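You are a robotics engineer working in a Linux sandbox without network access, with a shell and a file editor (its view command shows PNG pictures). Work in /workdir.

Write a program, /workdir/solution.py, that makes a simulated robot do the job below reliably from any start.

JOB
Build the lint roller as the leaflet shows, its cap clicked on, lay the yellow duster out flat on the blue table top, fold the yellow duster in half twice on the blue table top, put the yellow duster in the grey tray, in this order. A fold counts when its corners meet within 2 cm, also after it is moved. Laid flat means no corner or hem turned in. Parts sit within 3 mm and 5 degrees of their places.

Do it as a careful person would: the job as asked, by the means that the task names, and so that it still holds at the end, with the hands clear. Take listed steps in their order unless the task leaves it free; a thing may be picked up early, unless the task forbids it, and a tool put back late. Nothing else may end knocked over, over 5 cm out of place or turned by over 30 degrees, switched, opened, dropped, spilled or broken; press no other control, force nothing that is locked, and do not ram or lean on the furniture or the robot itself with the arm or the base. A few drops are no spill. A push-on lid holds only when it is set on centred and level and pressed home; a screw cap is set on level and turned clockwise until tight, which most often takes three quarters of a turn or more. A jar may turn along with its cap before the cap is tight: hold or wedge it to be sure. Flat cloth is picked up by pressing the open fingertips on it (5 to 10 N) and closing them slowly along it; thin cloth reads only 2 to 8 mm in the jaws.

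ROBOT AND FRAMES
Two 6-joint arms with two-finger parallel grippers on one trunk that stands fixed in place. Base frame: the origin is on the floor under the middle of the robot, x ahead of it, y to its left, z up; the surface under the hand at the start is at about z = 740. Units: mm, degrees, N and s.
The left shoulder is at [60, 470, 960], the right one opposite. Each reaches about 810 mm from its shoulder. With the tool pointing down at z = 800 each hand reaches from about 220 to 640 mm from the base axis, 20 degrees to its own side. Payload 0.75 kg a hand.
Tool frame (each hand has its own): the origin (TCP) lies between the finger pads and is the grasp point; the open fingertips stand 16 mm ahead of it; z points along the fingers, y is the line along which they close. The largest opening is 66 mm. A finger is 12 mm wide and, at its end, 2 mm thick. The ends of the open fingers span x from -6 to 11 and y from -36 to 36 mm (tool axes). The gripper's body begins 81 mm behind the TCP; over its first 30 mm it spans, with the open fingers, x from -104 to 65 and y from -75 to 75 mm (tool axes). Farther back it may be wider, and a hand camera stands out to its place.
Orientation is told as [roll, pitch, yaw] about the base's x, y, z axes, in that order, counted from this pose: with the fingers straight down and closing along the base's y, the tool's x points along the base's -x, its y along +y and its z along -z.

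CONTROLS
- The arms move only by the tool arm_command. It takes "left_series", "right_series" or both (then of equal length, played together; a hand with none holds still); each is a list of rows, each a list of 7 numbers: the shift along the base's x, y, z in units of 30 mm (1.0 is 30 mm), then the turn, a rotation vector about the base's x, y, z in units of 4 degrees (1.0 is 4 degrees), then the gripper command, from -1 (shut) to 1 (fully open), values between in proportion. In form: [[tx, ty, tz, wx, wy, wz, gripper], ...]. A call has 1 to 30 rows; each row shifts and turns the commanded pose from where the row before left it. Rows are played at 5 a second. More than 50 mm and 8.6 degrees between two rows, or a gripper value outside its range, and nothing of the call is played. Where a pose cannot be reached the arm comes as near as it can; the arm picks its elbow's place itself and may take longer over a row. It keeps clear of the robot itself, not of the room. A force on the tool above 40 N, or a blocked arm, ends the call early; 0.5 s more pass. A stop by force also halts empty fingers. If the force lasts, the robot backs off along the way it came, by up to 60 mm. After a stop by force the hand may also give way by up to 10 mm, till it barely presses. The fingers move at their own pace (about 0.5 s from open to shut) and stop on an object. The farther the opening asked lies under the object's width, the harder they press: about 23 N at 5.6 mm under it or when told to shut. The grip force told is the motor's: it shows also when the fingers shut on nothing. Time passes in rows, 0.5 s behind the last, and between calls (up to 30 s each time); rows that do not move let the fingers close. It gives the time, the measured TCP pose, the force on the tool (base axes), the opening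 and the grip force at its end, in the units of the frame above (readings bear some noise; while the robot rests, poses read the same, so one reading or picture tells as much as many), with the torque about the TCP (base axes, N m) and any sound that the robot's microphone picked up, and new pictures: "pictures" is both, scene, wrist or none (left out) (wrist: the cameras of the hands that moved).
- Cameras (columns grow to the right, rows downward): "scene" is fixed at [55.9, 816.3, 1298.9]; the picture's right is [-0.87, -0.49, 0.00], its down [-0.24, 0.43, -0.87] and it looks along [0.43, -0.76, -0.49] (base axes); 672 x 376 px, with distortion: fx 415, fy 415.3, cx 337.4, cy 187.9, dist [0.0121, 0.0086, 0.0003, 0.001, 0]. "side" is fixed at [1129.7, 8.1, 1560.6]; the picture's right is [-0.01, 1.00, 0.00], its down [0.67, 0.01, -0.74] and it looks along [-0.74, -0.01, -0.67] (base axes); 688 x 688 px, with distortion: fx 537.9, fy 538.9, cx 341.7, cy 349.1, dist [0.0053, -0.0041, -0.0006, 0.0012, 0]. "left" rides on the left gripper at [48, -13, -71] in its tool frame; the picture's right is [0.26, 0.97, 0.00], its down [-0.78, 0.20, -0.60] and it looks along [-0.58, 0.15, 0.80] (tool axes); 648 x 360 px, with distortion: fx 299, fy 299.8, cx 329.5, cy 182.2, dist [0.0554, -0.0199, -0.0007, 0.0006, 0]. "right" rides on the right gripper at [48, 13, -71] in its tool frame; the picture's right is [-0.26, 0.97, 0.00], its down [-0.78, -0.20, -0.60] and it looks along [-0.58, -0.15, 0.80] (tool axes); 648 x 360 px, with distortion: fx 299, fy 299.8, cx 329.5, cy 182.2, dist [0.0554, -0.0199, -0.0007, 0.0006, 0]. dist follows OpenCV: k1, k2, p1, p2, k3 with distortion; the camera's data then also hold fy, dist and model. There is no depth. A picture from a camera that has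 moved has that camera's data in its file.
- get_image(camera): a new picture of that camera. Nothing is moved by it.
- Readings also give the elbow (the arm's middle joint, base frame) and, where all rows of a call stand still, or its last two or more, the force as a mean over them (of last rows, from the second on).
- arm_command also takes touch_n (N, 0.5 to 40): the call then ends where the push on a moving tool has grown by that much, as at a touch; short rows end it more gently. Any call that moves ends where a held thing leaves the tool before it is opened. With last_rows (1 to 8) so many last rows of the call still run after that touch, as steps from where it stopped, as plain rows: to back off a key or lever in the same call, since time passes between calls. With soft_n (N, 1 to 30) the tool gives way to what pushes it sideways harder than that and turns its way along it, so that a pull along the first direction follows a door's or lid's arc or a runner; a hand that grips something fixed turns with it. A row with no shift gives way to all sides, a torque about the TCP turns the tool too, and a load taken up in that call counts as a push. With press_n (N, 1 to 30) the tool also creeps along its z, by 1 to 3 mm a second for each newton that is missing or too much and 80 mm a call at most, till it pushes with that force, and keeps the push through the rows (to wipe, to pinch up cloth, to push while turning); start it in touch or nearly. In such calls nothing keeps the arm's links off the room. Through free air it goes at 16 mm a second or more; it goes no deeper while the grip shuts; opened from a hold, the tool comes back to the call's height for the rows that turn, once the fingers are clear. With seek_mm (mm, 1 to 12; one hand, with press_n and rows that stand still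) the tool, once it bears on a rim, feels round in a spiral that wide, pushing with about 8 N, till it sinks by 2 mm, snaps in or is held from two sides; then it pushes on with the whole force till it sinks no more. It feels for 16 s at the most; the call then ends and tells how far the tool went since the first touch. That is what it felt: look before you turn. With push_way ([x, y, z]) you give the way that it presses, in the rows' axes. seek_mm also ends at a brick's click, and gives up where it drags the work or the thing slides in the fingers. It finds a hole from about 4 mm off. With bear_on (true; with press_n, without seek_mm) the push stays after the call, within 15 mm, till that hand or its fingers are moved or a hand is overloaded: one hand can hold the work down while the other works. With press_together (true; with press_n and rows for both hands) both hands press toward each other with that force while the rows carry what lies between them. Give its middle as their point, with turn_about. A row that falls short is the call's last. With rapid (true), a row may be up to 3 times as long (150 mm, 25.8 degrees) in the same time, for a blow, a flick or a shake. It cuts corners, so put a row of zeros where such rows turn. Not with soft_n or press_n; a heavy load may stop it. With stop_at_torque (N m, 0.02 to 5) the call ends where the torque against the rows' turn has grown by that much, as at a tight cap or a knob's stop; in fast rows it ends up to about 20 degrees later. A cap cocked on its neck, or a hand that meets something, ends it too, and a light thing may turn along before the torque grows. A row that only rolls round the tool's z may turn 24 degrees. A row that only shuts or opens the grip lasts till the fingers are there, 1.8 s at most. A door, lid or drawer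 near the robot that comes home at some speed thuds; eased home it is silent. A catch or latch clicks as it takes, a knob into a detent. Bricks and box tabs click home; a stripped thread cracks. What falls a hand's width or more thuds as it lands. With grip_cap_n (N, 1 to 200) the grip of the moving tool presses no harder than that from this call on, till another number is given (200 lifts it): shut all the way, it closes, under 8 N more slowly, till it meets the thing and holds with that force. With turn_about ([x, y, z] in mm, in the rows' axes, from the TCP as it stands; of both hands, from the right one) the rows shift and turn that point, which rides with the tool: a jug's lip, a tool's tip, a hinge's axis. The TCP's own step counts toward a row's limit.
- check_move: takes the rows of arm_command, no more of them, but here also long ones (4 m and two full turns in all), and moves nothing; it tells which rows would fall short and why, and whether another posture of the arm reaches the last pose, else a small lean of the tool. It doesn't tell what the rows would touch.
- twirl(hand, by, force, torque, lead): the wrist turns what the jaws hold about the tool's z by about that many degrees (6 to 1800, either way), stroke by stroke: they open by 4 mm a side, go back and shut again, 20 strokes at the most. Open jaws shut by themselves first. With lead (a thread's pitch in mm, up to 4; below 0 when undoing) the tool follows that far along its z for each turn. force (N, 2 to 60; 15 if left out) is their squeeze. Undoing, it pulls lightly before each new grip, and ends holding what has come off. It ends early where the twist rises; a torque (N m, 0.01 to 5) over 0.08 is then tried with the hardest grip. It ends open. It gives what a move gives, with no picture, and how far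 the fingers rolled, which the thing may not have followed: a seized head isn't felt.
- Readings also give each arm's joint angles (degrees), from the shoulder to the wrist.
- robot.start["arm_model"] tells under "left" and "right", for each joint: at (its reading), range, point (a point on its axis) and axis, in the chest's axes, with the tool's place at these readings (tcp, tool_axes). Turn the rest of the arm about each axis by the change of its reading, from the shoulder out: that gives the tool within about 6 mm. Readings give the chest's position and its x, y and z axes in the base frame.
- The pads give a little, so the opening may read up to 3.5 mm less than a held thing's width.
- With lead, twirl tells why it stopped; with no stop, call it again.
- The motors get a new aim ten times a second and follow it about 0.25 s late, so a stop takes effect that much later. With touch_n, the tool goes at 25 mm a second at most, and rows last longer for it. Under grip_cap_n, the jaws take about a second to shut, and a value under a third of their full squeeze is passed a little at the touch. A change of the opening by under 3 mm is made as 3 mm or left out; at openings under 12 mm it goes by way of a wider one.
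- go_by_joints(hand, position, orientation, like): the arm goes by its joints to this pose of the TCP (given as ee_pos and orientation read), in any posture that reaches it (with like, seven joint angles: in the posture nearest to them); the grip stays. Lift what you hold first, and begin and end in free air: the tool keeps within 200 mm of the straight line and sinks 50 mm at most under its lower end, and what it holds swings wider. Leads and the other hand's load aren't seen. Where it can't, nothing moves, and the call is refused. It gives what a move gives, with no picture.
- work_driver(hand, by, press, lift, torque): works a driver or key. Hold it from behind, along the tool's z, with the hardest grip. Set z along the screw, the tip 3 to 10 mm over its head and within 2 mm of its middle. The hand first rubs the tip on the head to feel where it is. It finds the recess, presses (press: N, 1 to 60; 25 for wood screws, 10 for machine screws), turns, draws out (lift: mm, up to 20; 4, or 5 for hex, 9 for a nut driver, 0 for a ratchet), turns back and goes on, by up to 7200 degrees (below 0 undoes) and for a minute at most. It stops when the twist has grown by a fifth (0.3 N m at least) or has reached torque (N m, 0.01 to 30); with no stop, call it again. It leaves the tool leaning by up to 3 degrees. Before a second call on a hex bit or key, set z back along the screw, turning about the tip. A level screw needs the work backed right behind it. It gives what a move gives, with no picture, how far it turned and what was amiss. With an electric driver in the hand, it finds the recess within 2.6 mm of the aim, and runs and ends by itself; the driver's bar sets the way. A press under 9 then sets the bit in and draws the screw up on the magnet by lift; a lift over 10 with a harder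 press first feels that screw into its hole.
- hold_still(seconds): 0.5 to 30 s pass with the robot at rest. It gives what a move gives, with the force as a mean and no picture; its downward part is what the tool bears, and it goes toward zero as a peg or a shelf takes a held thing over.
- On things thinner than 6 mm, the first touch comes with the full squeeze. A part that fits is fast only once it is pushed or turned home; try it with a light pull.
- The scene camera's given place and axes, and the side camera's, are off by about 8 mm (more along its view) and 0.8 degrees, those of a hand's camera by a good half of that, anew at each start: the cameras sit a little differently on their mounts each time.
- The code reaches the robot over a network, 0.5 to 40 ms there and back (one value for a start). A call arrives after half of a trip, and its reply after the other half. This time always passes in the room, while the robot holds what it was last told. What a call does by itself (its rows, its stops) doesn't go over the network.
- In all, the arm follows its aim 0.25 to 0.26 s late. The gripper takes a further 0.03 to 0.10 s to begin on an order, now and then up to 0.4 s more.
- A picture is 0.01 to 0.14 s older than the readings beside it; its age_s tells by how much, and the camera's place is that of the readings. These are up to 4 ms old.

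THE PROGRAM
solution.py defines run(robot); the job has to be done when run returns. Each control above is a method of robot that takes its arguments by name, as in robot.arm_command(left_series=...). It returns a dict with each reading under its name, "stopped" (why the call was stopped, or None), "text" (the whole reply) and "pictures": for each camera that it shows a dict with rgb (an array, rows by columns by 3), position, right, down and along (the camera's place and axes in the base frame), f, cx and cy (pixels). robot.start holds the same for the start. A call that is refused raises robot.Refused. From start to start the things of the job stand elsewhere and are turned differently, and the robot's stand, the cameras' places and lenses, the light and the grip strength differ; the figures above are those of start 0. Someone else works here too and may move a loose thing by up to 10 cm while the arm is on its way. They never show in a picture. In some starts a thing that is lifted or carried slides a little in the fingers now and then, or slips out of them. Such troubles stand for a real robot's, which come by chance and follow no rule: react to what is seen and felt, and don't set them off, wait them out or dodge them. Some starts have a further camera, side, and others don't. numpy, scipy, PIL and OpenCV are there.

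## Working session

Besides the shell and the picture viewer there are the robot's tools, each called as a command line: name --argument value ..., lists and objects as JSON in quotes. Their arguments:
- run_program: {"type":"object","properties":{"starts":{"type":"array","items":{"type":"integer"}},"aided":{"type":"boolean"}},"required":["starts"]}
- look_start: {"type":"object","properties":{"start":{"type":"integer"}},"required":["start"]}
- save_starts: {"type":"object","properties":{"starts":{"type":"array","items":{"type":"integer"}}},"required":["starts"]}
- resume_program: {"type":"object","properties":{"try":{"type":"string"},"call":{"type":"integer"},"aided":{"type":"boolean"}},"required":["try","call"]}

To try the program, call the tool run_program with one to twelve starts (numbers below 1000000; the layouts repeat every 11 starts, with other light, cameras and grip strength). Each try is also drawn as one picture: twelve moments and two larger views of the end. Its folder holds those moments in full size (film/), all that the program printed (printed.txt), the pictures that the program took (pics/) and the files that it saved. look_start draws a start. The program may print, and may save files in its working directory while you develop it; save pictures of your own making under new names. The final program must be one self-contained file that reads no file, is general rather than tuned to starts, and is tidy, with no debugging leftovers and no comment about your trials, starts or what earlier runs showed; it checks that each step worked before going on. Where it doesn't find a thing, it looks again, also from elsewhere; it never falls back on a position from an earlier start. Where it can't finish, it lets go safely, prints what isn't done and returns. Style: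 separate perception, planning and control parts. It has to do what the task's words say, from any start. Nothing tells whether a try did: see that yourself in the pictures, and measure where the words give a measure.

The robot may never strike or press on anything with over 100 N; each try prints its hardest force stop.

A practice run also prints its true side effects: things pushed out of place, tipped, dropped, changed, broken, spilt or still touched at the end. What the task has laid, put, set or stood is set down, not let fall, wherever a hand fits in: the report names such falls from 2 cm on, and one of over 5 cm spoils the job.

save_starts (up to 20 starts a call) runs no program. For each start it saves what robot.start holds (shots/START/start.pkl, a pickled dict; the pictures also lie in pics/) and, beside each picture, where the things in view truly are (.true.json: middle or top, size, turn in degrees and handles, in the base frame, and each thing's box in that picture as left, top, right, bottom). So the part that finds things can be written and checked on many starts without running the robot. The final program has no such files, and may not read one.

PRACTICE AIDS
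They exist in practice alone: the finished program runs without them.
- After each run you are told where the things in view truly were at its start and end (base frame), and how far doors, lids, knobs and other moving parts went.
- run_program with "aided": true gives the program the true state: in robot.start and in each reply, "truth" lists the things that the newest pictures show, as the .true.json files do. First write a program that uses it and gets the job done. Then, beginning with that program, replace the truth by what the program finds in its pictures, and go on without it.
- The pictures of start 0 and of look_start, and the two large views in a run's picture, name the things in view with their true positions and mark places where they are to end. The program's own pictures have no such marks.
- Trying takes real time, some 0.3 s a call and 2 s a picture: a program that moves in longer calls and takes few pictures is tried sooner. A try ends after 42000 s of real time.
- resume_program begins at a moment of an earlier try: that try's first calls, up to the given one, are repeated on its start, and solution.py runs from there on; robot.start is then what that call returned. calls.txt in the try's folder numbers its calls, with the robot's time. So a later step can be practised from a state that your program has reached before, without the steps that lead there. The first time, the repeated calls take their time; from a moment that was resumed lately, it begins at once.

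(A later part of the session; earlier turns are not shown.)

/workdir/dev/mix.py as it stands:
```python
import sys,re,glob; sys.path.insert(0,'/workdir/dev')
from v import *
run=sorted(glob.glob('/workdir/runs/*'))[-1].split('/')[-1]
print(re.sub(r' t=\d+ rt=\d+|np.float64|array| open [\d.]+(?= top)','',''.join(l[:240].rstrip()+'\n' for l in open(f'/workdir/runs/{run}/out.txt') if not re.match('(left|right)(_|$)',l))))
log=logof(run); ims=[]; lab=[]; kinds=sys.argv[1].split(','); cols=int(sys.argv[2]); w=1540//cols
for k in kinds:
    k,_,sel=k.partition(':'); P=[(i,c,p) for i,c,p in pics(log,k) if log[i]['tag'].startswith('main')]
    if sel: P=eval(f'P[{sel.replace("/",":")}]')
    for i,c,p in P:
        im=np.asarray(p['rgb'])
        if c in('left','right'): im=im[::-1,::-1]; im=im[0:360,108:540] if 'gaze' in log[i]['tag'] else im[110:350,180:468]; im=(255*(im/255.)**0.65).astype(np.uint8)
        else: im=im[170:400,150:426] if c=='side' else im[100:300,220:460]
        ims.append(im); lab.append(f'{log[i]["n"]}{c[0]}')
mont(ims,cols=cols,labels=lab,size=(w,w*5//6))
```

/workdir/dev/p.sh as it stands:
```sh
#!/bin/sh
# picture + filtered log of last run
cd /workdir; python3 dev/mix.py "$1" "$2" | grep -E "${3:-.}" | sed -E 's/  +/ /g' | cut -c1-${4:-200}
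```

```bash
cd /workdir; ls; cp -r src src_bak_104; wc -l src/*; dev/p.sh side:-6/ 3 '.' | tail -80
```

```text
build.py
dev
lay.sh
mk.sh
pics
runs
shots
solution.py
src
src_bak_020
src_bak_023
src_bak_036
src_bak_049
src_bak_066
src_bak_067
src_bak_073
src_bak_081
src_bak_087
src_bak_095
start0
tools_mont.py
view
   243 src/a_geometry.py
   389 src/b_vision.py
   110 src/c_scene.py
   117 src/d_cloth.py
   515 src/e_planning.py
   118 src/f_control.py
    76 src/g_survey.py
   323 src/h_roller.py
   313 src/i_duster.py
   281 src/j_folding.py
  2485 total
[707] hem [248. 134.] [ 248. -226.] 360
[720] gathered [2.6] [([ 259.8, -215.7, 741.8])]
[724] pinch right [ 260. -215.] az 90 lean 0 [-0.9 -1.1 2. ] F 7.85 w 2.6
[735] gathered [2.3] [([263.1, 112.7, 742.7])]
[739] pinch left [263. 116.] az -90 lean 0 [ 1.8 -2.4 2.5] F 8.83 w 2.3
[753] pulls 350 [ 9.9 9.5 9.1 9.3 8.7 8.8 8.6 8.8 9.1 10.1 10.5 12.8]
[754] taut 344 [[399, 113, 820], [383, -233, 830], [384, -226, 1098], [367, 124, 1109]] top 1139.0
[756] away [[314, 112, 741], [342, -234, 741], [432, -194, 742], [430, 97, 757]] top 781.0
[763] hem [302. 118.] [ 310. -238.] 356
[765] corner right [ 310. -238.] (0, 0) [ 307.1 -242.6] [ 307.1 -242.6]
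[773] level right -2.0:-19 -2.5:-17 -3.2:43 -2.9:13
[774] corner right [ 307.1 -242.6] (0, 0) [ 309.5 -239.5] [ 310. -239.5]
[775] pressed [ 313.6 -224.2 741.2] [[314, 112, 741], [346, -231, 740], [433, -195, 742], [411, 115, 743]] top 771.0
[777] gathered [2.6] [([ 332.4, -223.9, 741.9])]
[784] shut [ 330.5 -222.7 750.1] [[313, 112, 741], [344, -227, 741], [430, -198, 742], [411, 115, 743]] top 771.0
[784] =FLAP right [26. 15.2] seen None -0.0 w 2.6 h 10 moved [20. 0.] rel [[13.0, -5.0, -9.0]]
[786] corner left [295.1 106.7] (0, 0) [295.6 106.7] [295.6 106.2]
[793] level left 2.2:-58 1.2:45 1.6:-9
[794] corner left [295.6 106.2] (0, 0) [295.6 103.7] [295.6 103.7]
[795] pressed [305.7 90.6 741.6] [[313, 112, 741], [344, -226, 741], [430, -197, 742], [411, 115, 743]] top 771.0
[797] gathered [3.6] [([322.3, 91.5, 742.1])]
[804] shut [319.7 89.7 749.5] [[320, 114, 750], [344, -225, 741], [430, -197, 742], [406, 114, 743]] top 771.0
[804] =FLAP left [31.7 13.3] seen 23 0.042 w 3.6 h 9 moved [18. 0.] rel [[1.0, -24.0, 1.0]]
[808] laid [[267, 127, 752], [274, -225, 741], [563, -227, 743], [565, 125, 741]] top 771.0
[812] opened [([255.1, 107.6, 755.3]), ([ 251. , -219.2, 753.6])] [[261, 128, 741], [275, -214, 741], [561, -226, 744], [564, 126, 741]] top 758.0
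[816] swept [([223.1, 103.2, 750.9]), ([ 221.5, -213.8, 751.7])] [[260, 128, 741], [275, -214, 741], [561, -226, 744], [564, 126, 741]] top 754.0
[825] FLAT? sides [317.1 352.3 322.2 355.4] cut 5.6 stray 5.2 area 0.863 [[260, 128, 741], [275, -214, 741], [561, -226, 744], [564, 126, 741]] top 754.0
[825] =FLAT False
[825] hem [240. 130.] [ 250. -228.] 358
[825] checkpoint flat
[832] RECT (350.0, 350.0) sides [316.8 352.6 321.7 355.1] faults [5.4 4.5] [[260, 128, 741], [275, -214, 741], [561, -226, 744], [564, 126, 741]] top 754.0
[832] GAPS [286. 304. 342. 352. 446. 465.]
Traceback (most recent call last):
 File "solution.py", line 2532, in run
 try: main(rig,spy)
 ~~~~^^^^^^^^^
 File "solution.py", line 2573, in main
 checkpoint(rig,'flat'); fold(rig,cloth.centre(),1); gaps(rig,'=FOLD1')
 ~~~~^^^^^^^^^^^^^^^^^^^^^^
 File "solution.py", line 2343, in fold
 corners = look_at_rectangle(rig, centre, (CLOTH_SIZE, CLOTH_SIZE / layers))
 File "solution.py", line 2224, in look_at_rectangle
 raise Setback("the duster doesn't lie as it should")
<run_path>.Setback: the duster doesn't lie as it should
```

```bash
cd /workdir; cat src/i_duster.py
```

```text
# ======================================================================================
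# The job: handling the duster
# ======================================================================================

PRESS = {"press_n": 8, "push_way": [0.0, 0.0, -1.0]}
FIRM_PRESS = {**PRESS, "press_n": 14}
# While they press, the fingertips creep away from the shoulder by about this much for each newton.
CREEP = 0.55
# Once they slide, they creep by this share of that again.
SLIDING_CREEP = 0.7


def stop(x, y, z, azimuth=0.0, lean=0.0):
    return Pose(np.array([x, y, z], float), tool_axes(azimuth, lean))


def gaze(rig, hand, targets, distance, azimuth):
    """Views of those points of the table that the hand can look at."""
    views = []
    for target in targets:
        pose = plan_gaze(rig.scene, rig.arms[hand], target, distance, azimuth)
        if pose is None: note('no gaze',hand,target) #D
        if pose is not None:
            rig.travel(hand, pose, opening=OPEN)
            views.append(rig.look(hand))
            views[-1].mask(rig.scene.blocks())
    return views


def look_over(rig, hand, targets, azimuth, z=CLOTH_Z):
    """The duster's silhouette, from views of the targets or else of the whole table."""
    views = gaze(rig, hand, targets, 400, azimuth)
    cloth = Silhouette(views, *CLOTH_AREA, 2.0, z)
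    if cloth.area < 3000:
        views += gaze(rig, hand, [(x, -SIDES[hand] * y) for y in (0, 350) for x in (260, 400, 540)], 400, azimuth)
        cloth = Silhouette(views, *CLOTH_AREA, 2.0, z)
    show(cloth,'over') #D
    if cloth.area < 3000:
        raise Setback("the duster isn't in sight")
    return cloth


def holds_cloth(rig, hand):
    return rig.openings[hand] == SHUT and rig.width(hand) > 0.5


def check_hold(rig, hands=HANDS):
    if not all(holds_cloth(rig, hand) for hand in hands):
        note('LOST',[rig.width(h) for h in hands]) #D
        raise Setback("the duster has slipped out of the fingers")


def line_between(rig):
    return line_through({hand: rig.tips(hand) for hand in HANDS})


def creep(rig, hand, press):
    """How far a press on the table drives a hand's fingertips away from its shoulder."""
    return at_height(CREEP * press["press_n"] * toward(rig.arms[hand].outward(rig.tips(hand))), 0)


def touch_down(rig, poses, rise=8):
    """Bring the fingertips from just above down on the cloth; from the given rise on, they feel their way."""
    poses = {hand: pose.shifted(rise * UP - creep(rig, hand, PRESS) / 2) for hand, pose in poses.items()}
    for more in (16, 4):
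        rig.move_all({hand: pose.shifted(more * UP) for hand, pose in poses.items()}, 8, rest=0)
    for hand, pose in poses.items():
        rig.settle(hand, pose, 1.5, 3)
    rig.grip(poses, None, 8 + rise // 4, grip_cap_n=200, **PRESS)


def rolled(pose, by):
    """A pose turned about the level line that runs between its fingertips."""
    return tips_at(pose.to_world(TIPS), rot(by * unit(np.cross(pose.R[:, 1], UP))) @ pose.R)


def level(rig, hand):
    """Press firmly, and roll the hand until both its fingertips bear."""
    rig.play({hand: [rig.pose(hand).shifted(creep(rig, hand, PRESS) - creep(rig, hand, FIRM_PRESS))]}, 4, **FIRM_PRESS)
    roll = 0.0
    log=[] #D
    for _ in range(8):
        torque = rig.torque(hand) @ unit(np.cross(rig.pose(hand).R[:, 1], UP))
        log.append(f'{np.degrees(np.arcsin(rig.pose(hand).R[2,1])):.1f}:{torque*100:.0f}') #D
        if abs(torque) < (0.16 if abs(roll) != 0.2 else 0.25):
            break
        roll = np.sign(torque) * (max(abs(roll) / 2, 0.2) if roll * torque < 0 else abs(roll) or 0.8)
        rig.play({hand: [rolled(rig.pose(hand), roll)]}, 2, **FIRM_PRESS)
    note('level',hand,' '.join(log)) #D


def gather(rig, paths, press=PRESS):
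    """Close the pressing fingertips along the cloth while the hands follow their paths, and take the press off them."""
    paths = {hand: [pose.shifted(-min(k / 6, 1) * SLIDING_CREEP * creep(rig, hand, press)) for k, pose in enumerate(path, 1)]
             for hand, path in paths.items()}
    stopped = rig.play(paths, 0, SHUT, gradually=True, **press)
    rig.grip(paths, SHUT, 4 if stopped else 2)
    note('  gathered',[rig.width(h) for h in paths],[rig.tips(h) for h in paths]) #D
    unload(rig, paths, press)


def unload(rig, hands, press):
    """Raise pressing fingertips just off the table, without letting them slide as the arms relax."""
    places = {hand: rig.tips(hand) for hand in hands}
    for _ in range(4):
        rig.move_all({hand: rig.pose(hand).shifted(at_height(places[hand] - rig.tips(hand), 6) + creep(rig, hand, press) / 4)
                      for hand in hands}, rest=0)


def pinch(rig, hand, pose):
    """Pinch up a pleat of cloth. Returns whether the fingers hold it."""
    rig.travel(hand, pose.shifted(45 * UP), opening=PINCH_OPENING)
    touch_down(rig, {hand: pose})
    a=rig.pose(hand); f=rig.force(hand)[2] #D
    gather(rig, {hand: [rig.pose(hand)] * 12})
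    note('pinch',hand,pose.to_world(TIPS)[:2],'az',round(wrap(heading(pose.R[:,1])-90)),'lean',round(lean_of(pose)),a.p-pose.p,'F',f,'w',rig.width(hand)) #D
    return holds_cloth(rig, hand)


def take_tip(rig, hand, tip, way, azimuths=None):
    """Look closely at a tip of the duster that points a given way, and pinch it."""
    arm = rig.arms[hand]
    outward = arm.outward(tip)
    for attempt in range(3):
        targets = [tip - 20 * way + ahead * toward(outward) for ahead in (-35, 35)]
        near = Silhouette(gaze(rig, hand, targets, 240, outward), tip - 120, tip + 120, 1.0)
        rim = near.rim[near.sure & (norm(near.rim - tip) < 60)]
        if not len(rim):
            show(near,'nothing') #D
            break
        tip = rim[(rim @ way).argmax()]
        pose = plan_pinch(rig.scene, arm, near, tip - 10 * attempt * way,
                          outward + np.arange(-110, 111, 10) if azimuths is None else azimuths)
        show(near,'near',[tip]+([] if pose is None else [pose.to_world(TIPS+[0,y,0])[:2] for y in (-23,23)])) #D
        if pose is None:
            break
        if pinch(rig, hand, pose):
            return
    note('take_tip failed',hand) #D
    raise Setback("a tip of the duster can't be pinched")


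def release(rig, hands, opening=PINCH_OPENING):
    """Open the fingers slowly and draw them off the cloth."""
    rig.grip(hands, opening, 1 + int(opening / 6.5), gradually=True)
    rig.move_all({hand: backed_off(rig.pose(hand), 80) for hand in hands}, 12)


def bring_to_height(rig, hands, height):
    rig.lead({hand: [Pose(at_height(rig.tips(hand), TABLE_Z + height), rig.pose(hand).R)] for hand in hands}, 15)


def clear_hands(rig):
    """Set down what the hands still hold of the duster, and take them out of the way."""
    holding_hands = [hand for hand in HANDS if holds_cloth(rig, hand)]
    if holding_hands:
        bring_to_height(rig, holding_hands, 45)
        release(rig, holding_hands)
    park(rig, sorted(HANDS, key=lambda hand: -rig.tips(hand)[2]))


def tauten(rig, most):
    """Move the hands apart until the cloth pulls at them. Returns the span at which it is just straight."""
    pulls = []
    while line_between(rig).span < most:
        along = at_height(toward(line_between(rig).angle), 0)
        rig.play({hand: [rig.pose(hand).shifted(4 * side * along)] for hand, side in SIDES.items()}, 0)
        check_hold(rig)
        pulls.append((rig.force("right") - rig.force("left")) @ along / 2)
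        if len(pulls) > 2 and pulls[-1] > min(pulls[1:]) + 3 or len(pulls) > 60:
            break
    note('  pulls',round(line_between(rig).span),np.array(pulls[-12:])) #D
    return line_between(rig).span - 6


# ======================================================================================
# The job: spreading the duster
# ======================================================================================

class Spreading:
    """Brings the duster from a heap to lie flat.

    The tail of a cloth that was hung up and then drawn out along the table is one of its corners,
    and the hem across from one that is held straight hangs free. So each grip leads to a better one.
    """

    def __init__(self, rig):
        self.rig = rig
        self.near, self.middle = plan_ground(rig.scene)
        self.by_hem = False

    def both(self, *places):
        """Lead both hands through places: how far from the near side, at which height, how far apart."""
        def stop_for(side, x, z, span):
            turn, lean = (90, leans_apart(span)[0]) if self.by_hem else (25, 0)
            return stop(self.near + x, self.middle + side * span / 2, TABLE_Z + z, -side * turn, lean)

        places = np.vstack([places[:1]] + [np.linspace(a, b, 4)[1:] for a, b in zip(places, places[1:])])
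        stops = {hand: [stop_for(side, *place) for place in places] for hand, side in SIDES.items()}
        stops["left"] = [given_room(self.rig.scene, self.rig.arms["left"], place, np.array([0, -1, 0]))
                         for place in stops["left"]]
        self.rig.lead(stops)
        check_hold(self.rig)

    def hang_up(self):
        """Lift the duster clear of the table and straighten it between the hands. Returns their span."""
        rig, span = self.rig, np.clip(line_between(self.rig).span - 15, 210, 290 if self.by_hem else 230)
        bring_to_height(rig, HANDS, 140)
        self.both((150, 280, span), (150, 390, span))
        span=tauten(rig, 375); duster(rig,tag=f'taut {span:.0f}'); return span #D
        return tauten(rig, 375)

    def look(self, *aheads):
        return look_over(self.rig, "right", [(self.near + ahead, self.middle - 20) for ahead in aheads], 15)

    def take_heap(self):
        """Take the duster by the right hand at the first of its tips that can be pinched."""
        for turn in (0, 60, -60, 130, -130):
            heap = self.look(70, 210, 350)
            way = toward(self.rig.arms["right"].outward(heap.centre()) + 180 + turn)
            try:
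                return take_tip(self.rig, "right", heap.tip(way), way)
            except Setback:
                continue
        raise Setback("the duster can't be picked up")

    def draw_out(self):
        """Draw the duster out to the right by the right hand, and give its tail to the left hand."""
        rig, x, y = self.rig, self.near + 110, max(self.middle, -90)
        bring_to_height(rig, ["right"], 210)
        rig.lead({"right": [stop(x, y, 1130, 50), stop(x, y + 90, 1240, 55)]}, 35, rest=4)
        duster(rig,tag='hang') #D
        rig.lead({"right": [stop(x, y + 150, 1205, 55), stop(x, y + 60, 1060, 50), stop(x, y - 100, 920, 45),
                            stop(x, y - 270, 830, 45)]})
        duster(rig,tag='drawn') #D
        check_hold(rig, ["right"])
        strip = look_over(rig, "left", [(x, y + 160), (x, y + 20)], -80)
        hold = rig.tips("right")[:2]
        tail = strip.rim[norm(strip.rim - hold).argmax()]
        take_tip(rig, "left", tail, unit(tail - hold))

    def take_tail(self, span):
        """Draw the duster out toward the robot and give its tail to the right hand."""
        slack = np.clip(span - 60, 220, 280)
        self.both((350, 375, span), (320, 290, span), (195, 135, span), (90, 60, slack), (34, 18, slack))
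        duster(self.rig,tag='toward') #D
        release(self.rig, ["right"])
        take_tip(self.rig, "right", self.look(170, 310).tip(toward(-10)), toward(-10))
        self.by_hem = False

    def lay_free_hem(self, span):
        """Lay the lower part of the duster out on the near side, and let go of it."""
        self.both((35, 380, span), (30, 320, span), (85, 275, span), (250, 165, span), (230, 100, 250), (215, 22, 250))
        duster(self.rig,tag='away') #D
        release(self.rig, HANDS)
        park(self.rig, ["left"])

    def near_tips(self, cloth):
        tips = {hand: cloth.tip(toward(180 - 45 * side)) for hand, side in SIDES.items()}
        note('hem',*tips.values(),round(line_through(tips).span)) #D
        if line_through(tips).span < 200:
            raise Setback("the duster's hem doesn't lie open")
        return tips

    def take_hem(self, tips):
        """Pinch the duster's two near corners."""
        line = line_through(tips)
        for hand in HANDS[::-1]:
            take_tip(self.rig, hand, tips[hand], toward(line.angle + 90 - 45 * SIDES[hand]),
                     line.inward(hand) + (np.arange(-30, 31, 10) if line.span < 300 else np.zeros(1)))
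        self.by_hem = True

    def lay_flat(self, tips):
        """Take the near hem by its very edge, lift the duster, and lay it out toward the robot."""
        rig = self.rig
        span = take_edge(rig, tips, 1)[0].span
        self.by_hem = True
        bring_to_height(rig, HANDS, 140)
        self.both(*[(ahead, height, span) for ahead, height in (
            (150, 280), (150, 400), (385, 368), (395, 336), (385, 315), (335, 275), (215, 135), (120, 58), (42, SWEEP_HEIGHT))])
        duster(rig,tag='laid') #D
        sweep_off(rig, toward(180), 30)
        park(rig, ["left"])

    def is_flat(self, cloth):
        corners = cloth.corners()
        cut, stray = rim_faults(cloth, corners)
        duster(self.rig,tag=f'FLAT? sides {sides_of(corners)} cut {cut:.1f} stray {stray:.1f} area {cloth.area/350**2:.3f}') #D
        return np.abs(sides_of(corners) - CLOTH_SIZE - 3).max() < 13 and cut < 12 and stray < 9

    def run(self):
        """Returns the middle of the flat duster."""
        self.take_heap()
        self.draw_out()
        self.take_tail(self.hang_up())
        for _ in range(9):
            span = self.hang_up()
            budget() #D
            if span > 355:
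                self.take_tail(span)
                continue
            self.lay_free_hem(span)
            tips = self.near_tips(self.look(80, 210))
            if abs(line_through(tips).span - CLOTH_SIZE) < 13:
                self.lay_flat(tips)
                cloth = self.look(40, 175, 310)
                if self.is_flat(cloth):
                    return cloth.centre()
                tips = self.near_tips(cloth)
            self.take_hem(tips)
        raise Setback("the duster doesn't come to lie flat")
```

```bash
cd /workdir; cat src/j_folding.py
```

```text
# ======================================================================================
# The job: folding the duster and putting it away
# ======================================================================================

# Carried corners come to lie this much farther than their flap is long, as one layer or two take up their slack.
FLAP_GAINS = {1: 0, 2: 4}
LANDING = [(-105, 124), (-69, 104), (-33, 64), (-15, 36), (0, SWEEP_HEIGHT)]


def look_at_rectangle(rig, centre, size, z=CLOTH_Z):
    """The corners of the duster, which has to lie near a place as a rectangle of a given length and width."""
    aheads = (-130, 0, 130) if size[0] > 200 else (-70, 70)
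    cloth = look_over(rig, "right", [centre + [ahead, 0] for ahead in aheads], 15, z)
    corners = cloth.corners()
    errors = np.sort(sides_of(corners))[::-1] - np.repeat(size, 2)
    c=duster(rig,tag=f'RECT {size} sides {sides_of(corners)} faults {np.array(rim_faults(cloth,corners))}'); note('GAPS',np.sort(norm(c[:,None,:2]-c[None,:,:2])[np.triu_indices(4,1)]).round()) #D
    if errors.max() > 22 or errors.min() < -18:
        raise Setback("the duster doesn't lie as it should")
    return corners


def see_corner(rig, hand, guess, ways, **options):
    """Where a hand's camera shows a corner of the duster whose sides run two given ways."""
    view = rig.look(hand, **options)
    for shift in sorted(product((0, 22, -22), repeat=2), key=norm):
        corner = find_corner(view, guess + np.array(shift) @ ways, ways)
        if corner is not None:
            better = find_corner(view, corner, ways)
            note('  corner',hand,guess,shift,corner,better) #D
            return corner if better is None else better
    raise Setback("a corner of the duster doesn't show")


def stance_at(rig, hand, edge, inward, layers, azimuth, lean=0):
    pose = plan_edge_grip(rig.scene, rig.arms[hand], edge, inward, layers, azimuth, lean)
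    if pose is None:
        raise Setback("there is no room to take the duster's edge")
    return pose


def draw_ahead(rig, line, inward):
    """Slide an edge away from the robot's base until the hands can take it. Returns by how much."""
    shift = too_near_by(line) * inward
    if norm(shift) > 8:
        poses = {hand: stance_at(rig, hand, line.end(hand) + DRAW_DEPTH * inward, inward, 1, line.azimuth(hand), line.lean(hand))
                 for hand in HANDS}
        for hand in HANDS:
            rig.travel(hand, backed_off(poses[hand], 42), opening=PINCH_OPENING)
        touch_down(rig, poses)
        rig.move_all({hand: rig.pose(hand).shifted(at_height(shift + 10 * inward, 0)) for hand in HANDS}, 4, **PRESS)
        rig.move_all({hand: backed_off(rig.pose(hand), 50) for hand in HANDS}, 10)
        park(rig, ["left"])
        duster(rig,tag='drawn ahead') #D
    return shift


def take_corner(rig, hand, corner, line, inward, layers):
    """Take a corner of the edge that runs along a line, with a flap between the fingers.

    Returns the flap's length and the corner's distance to the side. Only an upright finger gets under all the layers.
    """
    ways = inward, -SIDES[hand] * toward(line.angle)

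    def plan():
        return stance_at(rig, hand, corner + MARGINS[layers][hand] * ways[1], inward, layers, line.azimuth(hand))

    rig.travel(hand, backed_off(plan(), 42), opening=EDGE_OPENINGS[layers])
    corner = see_corner(rig, hand, corner, ways)
    touch_down(rig, {hand: plan()}, 10)
    level(rig, hand)
    corner = see_corner(rig, hand, corner, ways, **FIRM_PRESS)
    overhang = np.array(ways) @ (rig.tips(hand)[:2] + EDGE_OPENINGS[layers] / 2 * inward - corner)
    o0=overhang.round(1); t0=rig.tips(hand); duster(rig,tag=f'pressed {rig.tips(hand)}') #D
    gather(rig, {hand: scooping(rig.pose(hand), inward, layers)}, FIRM_PRESS)
    t1=rig.tips(hand) #D
    check_hold(rig, [hand])
    # The right hand comes first, and then leans away for both.
    axes = tool_axes(line.azimuth(hand), sum(map(line.lean, HANDS)) * (hand == "right"))
    rig.lead({hand: [Pose(at_height(rig.tips(hand)[:2] - 4 * inward, TABLE_Z + 7), axes)]}, 4)
    red = find_line(rig.look(hand), rig.tips(hand)[:2], inward, np.arange(18, 54, 0.5), CLOTH_Z + 2 * layers)
    tips=rig.tips(hand)[:2]; c=duster(rig,tag=f'shut {rig.tips(hand)}'); note('  =FLAP',hand,o0,'seen',red and round(LINE_SPACING-red),LAST[0],'w',rig.width(hand),'h',round(rig.tips(hand)[2]-740),'moved',(np.array(ways)@(t1-t0)[:2]).round(),'rel',[np.r_[np.array(ways)@(p[:2]-tips),p[2]-rig.tips(hand)[2]].round().tolist() for p in c if norm(p[:2]-tips)<70]) #D
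    return overhang if red is None else np.array([LINE_SPACING - red, overhang[1]])


def take_edge(rig, ends, layers):
    """Take the duster's near edge at both its ends. Returns the line that the hands hold, and what each end overhangs."""
    edge = line_through(ends)
    inward = toward(edge.angle - 90)
    shift = draw_ahead(rig, grip_line(ends, MARGINS[layers]), inward)
    line = grip_line(ends, MARGINS[layers]).shifted(shift)
    right = take_corner(rig, "right", ends["right"] + shift, line, inward, layers)
    # Raising a flap draws the edge's other end along.
    drawn = rig.tips("right")[:2] - line.end("right") - FLAPS[layers] * inward - 8 * toward(line.angle)
    left = take_corner(rig, "left", ends["left"] + shift + drawn, line, inward, layers)
    span = CLOTH_SIZE / layers - left[1] - right[1] - 4 * layers
    return Line(line_between(rig).centre, edge.angle, span), {"left": left, "right": right}


def see_far_edge(rig, line, ends):
    """Where the cameras show the ends of the edge that lies ahead of the hands, given roughly; or None."""
    way, across = toward(line.angle - 90), toward(line.angle)
    views = {hand: rig.look(hand) for hand in HANDS}
    left = find_corner(views["left"], ends["left"], (-way, -across))
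    if left is None:
        return None
    guess = ends["right"] + left - ends["left"]
    if line.span > CLOTH_SIZE / 2:
        right = find_corner(views["right"], guess, (-way, across))
    else:
        edge = find_edge(views["right"], guess - 12 * way + 35 * across, heading(-way), CLOTH_Z + 2)
        right = None if edge is None else guess - (12 + edge) * way
    note('  far corner',ends['left'],left,guess,right) #D
    return {"left": left, "right": guess if right is None else right}


def lay_on(rig, line, overhangs, ends, gain):
    """Bring the carried edge down on the far edge, whose ends are roughly known, and let go. Returns them as seen."""
    way, seen = toward(line.angle - 90), None
    for step in LANDING:
        if rig.tips("left")[2] > TABLE_Z + 50:
            seen = see_far_edge(rig, line, ends) or seen
            ends = seen or ends
        elif seen is None:
            raise Setback("the duster's far corner doesn't show")
        goal = landing_line(ends, overhangs, line.span, gain)
        rig.lead(goal.stops(toward(goal.angle - 90), [step]), 8, rest=0)
    rig.lead(goal.stops(toward(goal.angle - 90), LANDING[-1:]), 8, rest=0)
    duster(rig,tag=f'landed {rig.tips("left")} {rig.tips("right")} {goal.end("left")} {goal.end("right")}') #D
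    check_hold(rig)
    sweep_off(rig, way, 36)
    park(rig)
    return ends


def fold(rig, centre, layers):
    """Carry the near edge of the duster over onto its far edge. Returns the middle of the folded duster."""
    corners = look_at_rectangle(rig, centre, (CLOTH_SIZE, CLOTH_SIZE / layers))
    line, overhangs = take_edge(rig, end_of(corners, -side_along(corners, toward(0))), layers)
    # The duster is first drawn toward the robot, which brings its far edge within easy reach.
    way = toward(line.angle - 90)
    back = (DRAW_BACK - line.centre[0]) / way[0]
    rig.lead(line.stops(way, [(0, 45), (-15, 110), (back, 110), (back + 90, 122)]), 12)
    check_hold(rig)
    line = line._replace(span=min(line.span, line_between(rig).span + 1))
    checkpoint(rig,f'upright{layers}'); note(line,overhangs); duster(rig,tag='upright') #D
    ends = {hand: line.end(hand) + (back + 312 - FLAPS[layers]) * way + side * overhangs[hand][1] * toward(line.angle)
            for hand, side in SIDES.items()}
    return line_through(lay_on(rig, line, overhangs, ends, FLAP_GAINS[layers])).centre - CLOTH_SIZE / 4 * way


def turn_strip(rig, centre):
    """Slide the once folded duster round on the table until it points away from the robot. Returns its middle."""
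    corners = look_at_rectangle(rig, centre, (CLOTH_SIZE, CLOTH_SIZE / 2))
    plan = plan_turn(rig.scene, rig.arms, Line(corners.mean(0), heading(side_along(corners, toward(90))), CLOTH_SIZE))
    if plan is None:
        raise Setback("there is no room to turn the duster")
    centre, stops = plan
    note('turn to',centre,round(LAST[0])) #D
    poses = {hand: within_reach(rig.arms[hand], *stops[hand][0]) for hand in HANDS}
    for hand in HANDS:
        rig.travel(hand, backed_off(poses[hand], 42), opening=SHUT)
    touch_down(rig, poses)
    rig.lead({hand: stops[hand][1:] for hand in HANDS}, 6, rest=0, **PRESS)
    duster(rig,tag='turned') #D
    unload(rig, HANDS, PRESS)
    bring_to_height(rig, HANDS, 45)
    park(rig, HANDS[::-1])
    return centre


def sweep_off(rig, way, length):
    """Let go of the standing flaps, and stroke them flat over a length along a way."""
    starts = {hand: Pose(at_height(rig.tips(hand), TABLE_Z + SWEEP_HEIGHT), rig.pose(hand).R) for hand in HANDS}
    rig.move_all({hand: rig.pose(hand).shifted(at_height(SWEEP_OPENING / 2 * way, 0)) for hand in HANDS}, 3,
                 rest=0, opening=SWEEP_OPENING, gradually=True)
    [rig.look(h) for h in HANDS]; duster(rig,tag=f'opened {[rig.tips(h) for h in HANDS]}') #D
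    for ahead in SWEEP_OPENING / 2 + np.linspace(0, length, 4)[1:]:
        rig.lead({hand: [starts[hand].shifted(at_height(ahead * way, 0))] for hand in HANDS}, 4, rest=0)
    duster(rig,tag=f'swept {[rig.tips(h) for h in HANDS]}') #D
    rig.move_all({hand: rig.pose(hand).shifted(60 * UP) for hand in HANDS}, 10, rest=0)


def turn_packet(rig, centre, goal, way):
    """Slide the folded duster to a place, and turn it so that its last fold, which faces the robot, faces a given way."""
    corners = look_at_rectangle(rig, centre, (CLOTH_SIZE / 2,) * 2, CLOTH_Z + 6)
    turn = wrap(heading(way) - heading(side_along(corners, toward(180))))
    stops = [stop(*corners.mean(0) + share * (goal - corners.mean(0)), TABLE_Z + 5, 20 + (share - 0.5) * turn)
             for share in np.linspace(0, 1, 5)]
    pose = tips_at(*stops[0])
    rig.travel("right", backed_off(pose, 50), opening=OPEN)
    touch_down(rig, {"right": pose}, 14)
    rig.lead({"right": stops[1:]}, 5, rest=0, **PRESS)
    rig.look('right',**PRESS) #D
    unload(rig, ["right"], PRESS)
    bring_to_height(rig, ["right"], 60)
    gaps(rig,'packet turned') #D


def put_in_tray(rig, centre):
    """Take the folded duster by its last fold, which holds all its layers, and draw it in over the tray's wall."""
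    locate_tray(rig)
    tray = rig.scene.tray
    way = -tray.R[:2, 1]
    ready = tray.p[:2] - 275 * way
    turn_packet(rig, centre, ready, way)
    for _ in range(4):
        corners = look_at_rectangle(rig, ready, (CLOTH_SIZE / 2,) * 2, CLOTH_Z + 6)
        inward = unit(side_along(corners, -way))
        pose = stance_at(rig, "right", corners[np.argsort(corners @ inward)[:2]].mean(0), inward, 4, heading(inward) - 90)
        rig.travel("right", pose.shifted(50 * UP), opening=EDGE_OPENINGS[4])
        touch_down(rig, {"right": pose}, 16)
        level(rig, "right")
        rig.look('right',**FIRM_PRESS) #D
        gather(rig, {"right": scooping(rig.pose("right"), inward, 4)}, FIRM_PRESS)
        rig.look('right'); gaps(rig,f'scooped {rig.width("right")}') #D
        if 2.4 < rig.width("right") < 20:
            break
        release(rig, ["right"])
    else:
        raise Setback("the folded duster can't be picked up")
    # The less the duster is bent on its way, the less its layers shift.
    first, last = rig.tips("right")[:2], tray.p[:2] + (CLOTH_SIZE / 4 - FLAPS[4] + 12) * way
    rig.lead({"right": [stop(*place, TABLE_Z + height, heading(way) + 90) for place, height in (
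        (first + 12 * way, 25), (first + 40 * way, 49), (last - 110 * way, 46), (last - 60 * way, 37), (last, 20))]}, 10)
    check_hold(rig, ["right"])
    gaps(rig,'in') #D
    release(rig, ["right"])
    corners = look_at_rectangle(rig, tray.p[:2], (CLOTH_SIZE / 2,) * 2, TRAY_FLOOR + 8)
    note('INTRAY',corners-tray.p[:2]) #D
    if not rig.scene.in_tray(corners, 0):
        raise Setback("the duster doesn't lie within the tray")


# ======================================================================================
# The job as a whole
# ======================================================================================

STEPS = ("build the lint roller", "lay the duster out flat", "fold the duster twice", "put the duster in the tray")


def do_job(rig):
    """Does the job, and yields from time to time how many of its steps stand done."""
    survey(rig)
    checkpoint(rig,'survey') #D
    build_roller(rig)
    for _ in range(8):
        yield 1
        try:
            budget() #D
            locate_tray(rig)
            centre = Spreading(rig).run()
            checkpoint(rig,'flat'); note(centre) #D
            yield 2
            centre = fold(rig, centre, 1)
            checkpoint(rig,'fold1'); note(centre) #D
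            centre = turn_strip(rig, centre)
            checkpoint(rig,'turned'); note(centre) #D
            centre = fold(rig, centre, 2)
            checkpoint(rig,'fold2'); note(centre) #D
            yield 3
            put_in_tray(rig, centre)
            yield 4
            return
        except Setback as setback:
            print(f"Spreading the duster anew: {setback}.")
            clear_hands(rig)
    raise Failure("the duster keeps going astray")


def run(robot):
    rig, done = Rig(robot), 0
    try:
        for done in do_job(rig):
            continue
    except (Failure, Setback, robot.Refused) as reason:
        print(f"Giving up: {reason}. Not done: {'; '.join(STEPS[done:])}.")
    if rig.held[BUILDER] is not None:
        let_go(rig)
    clear_hands(rig)
```

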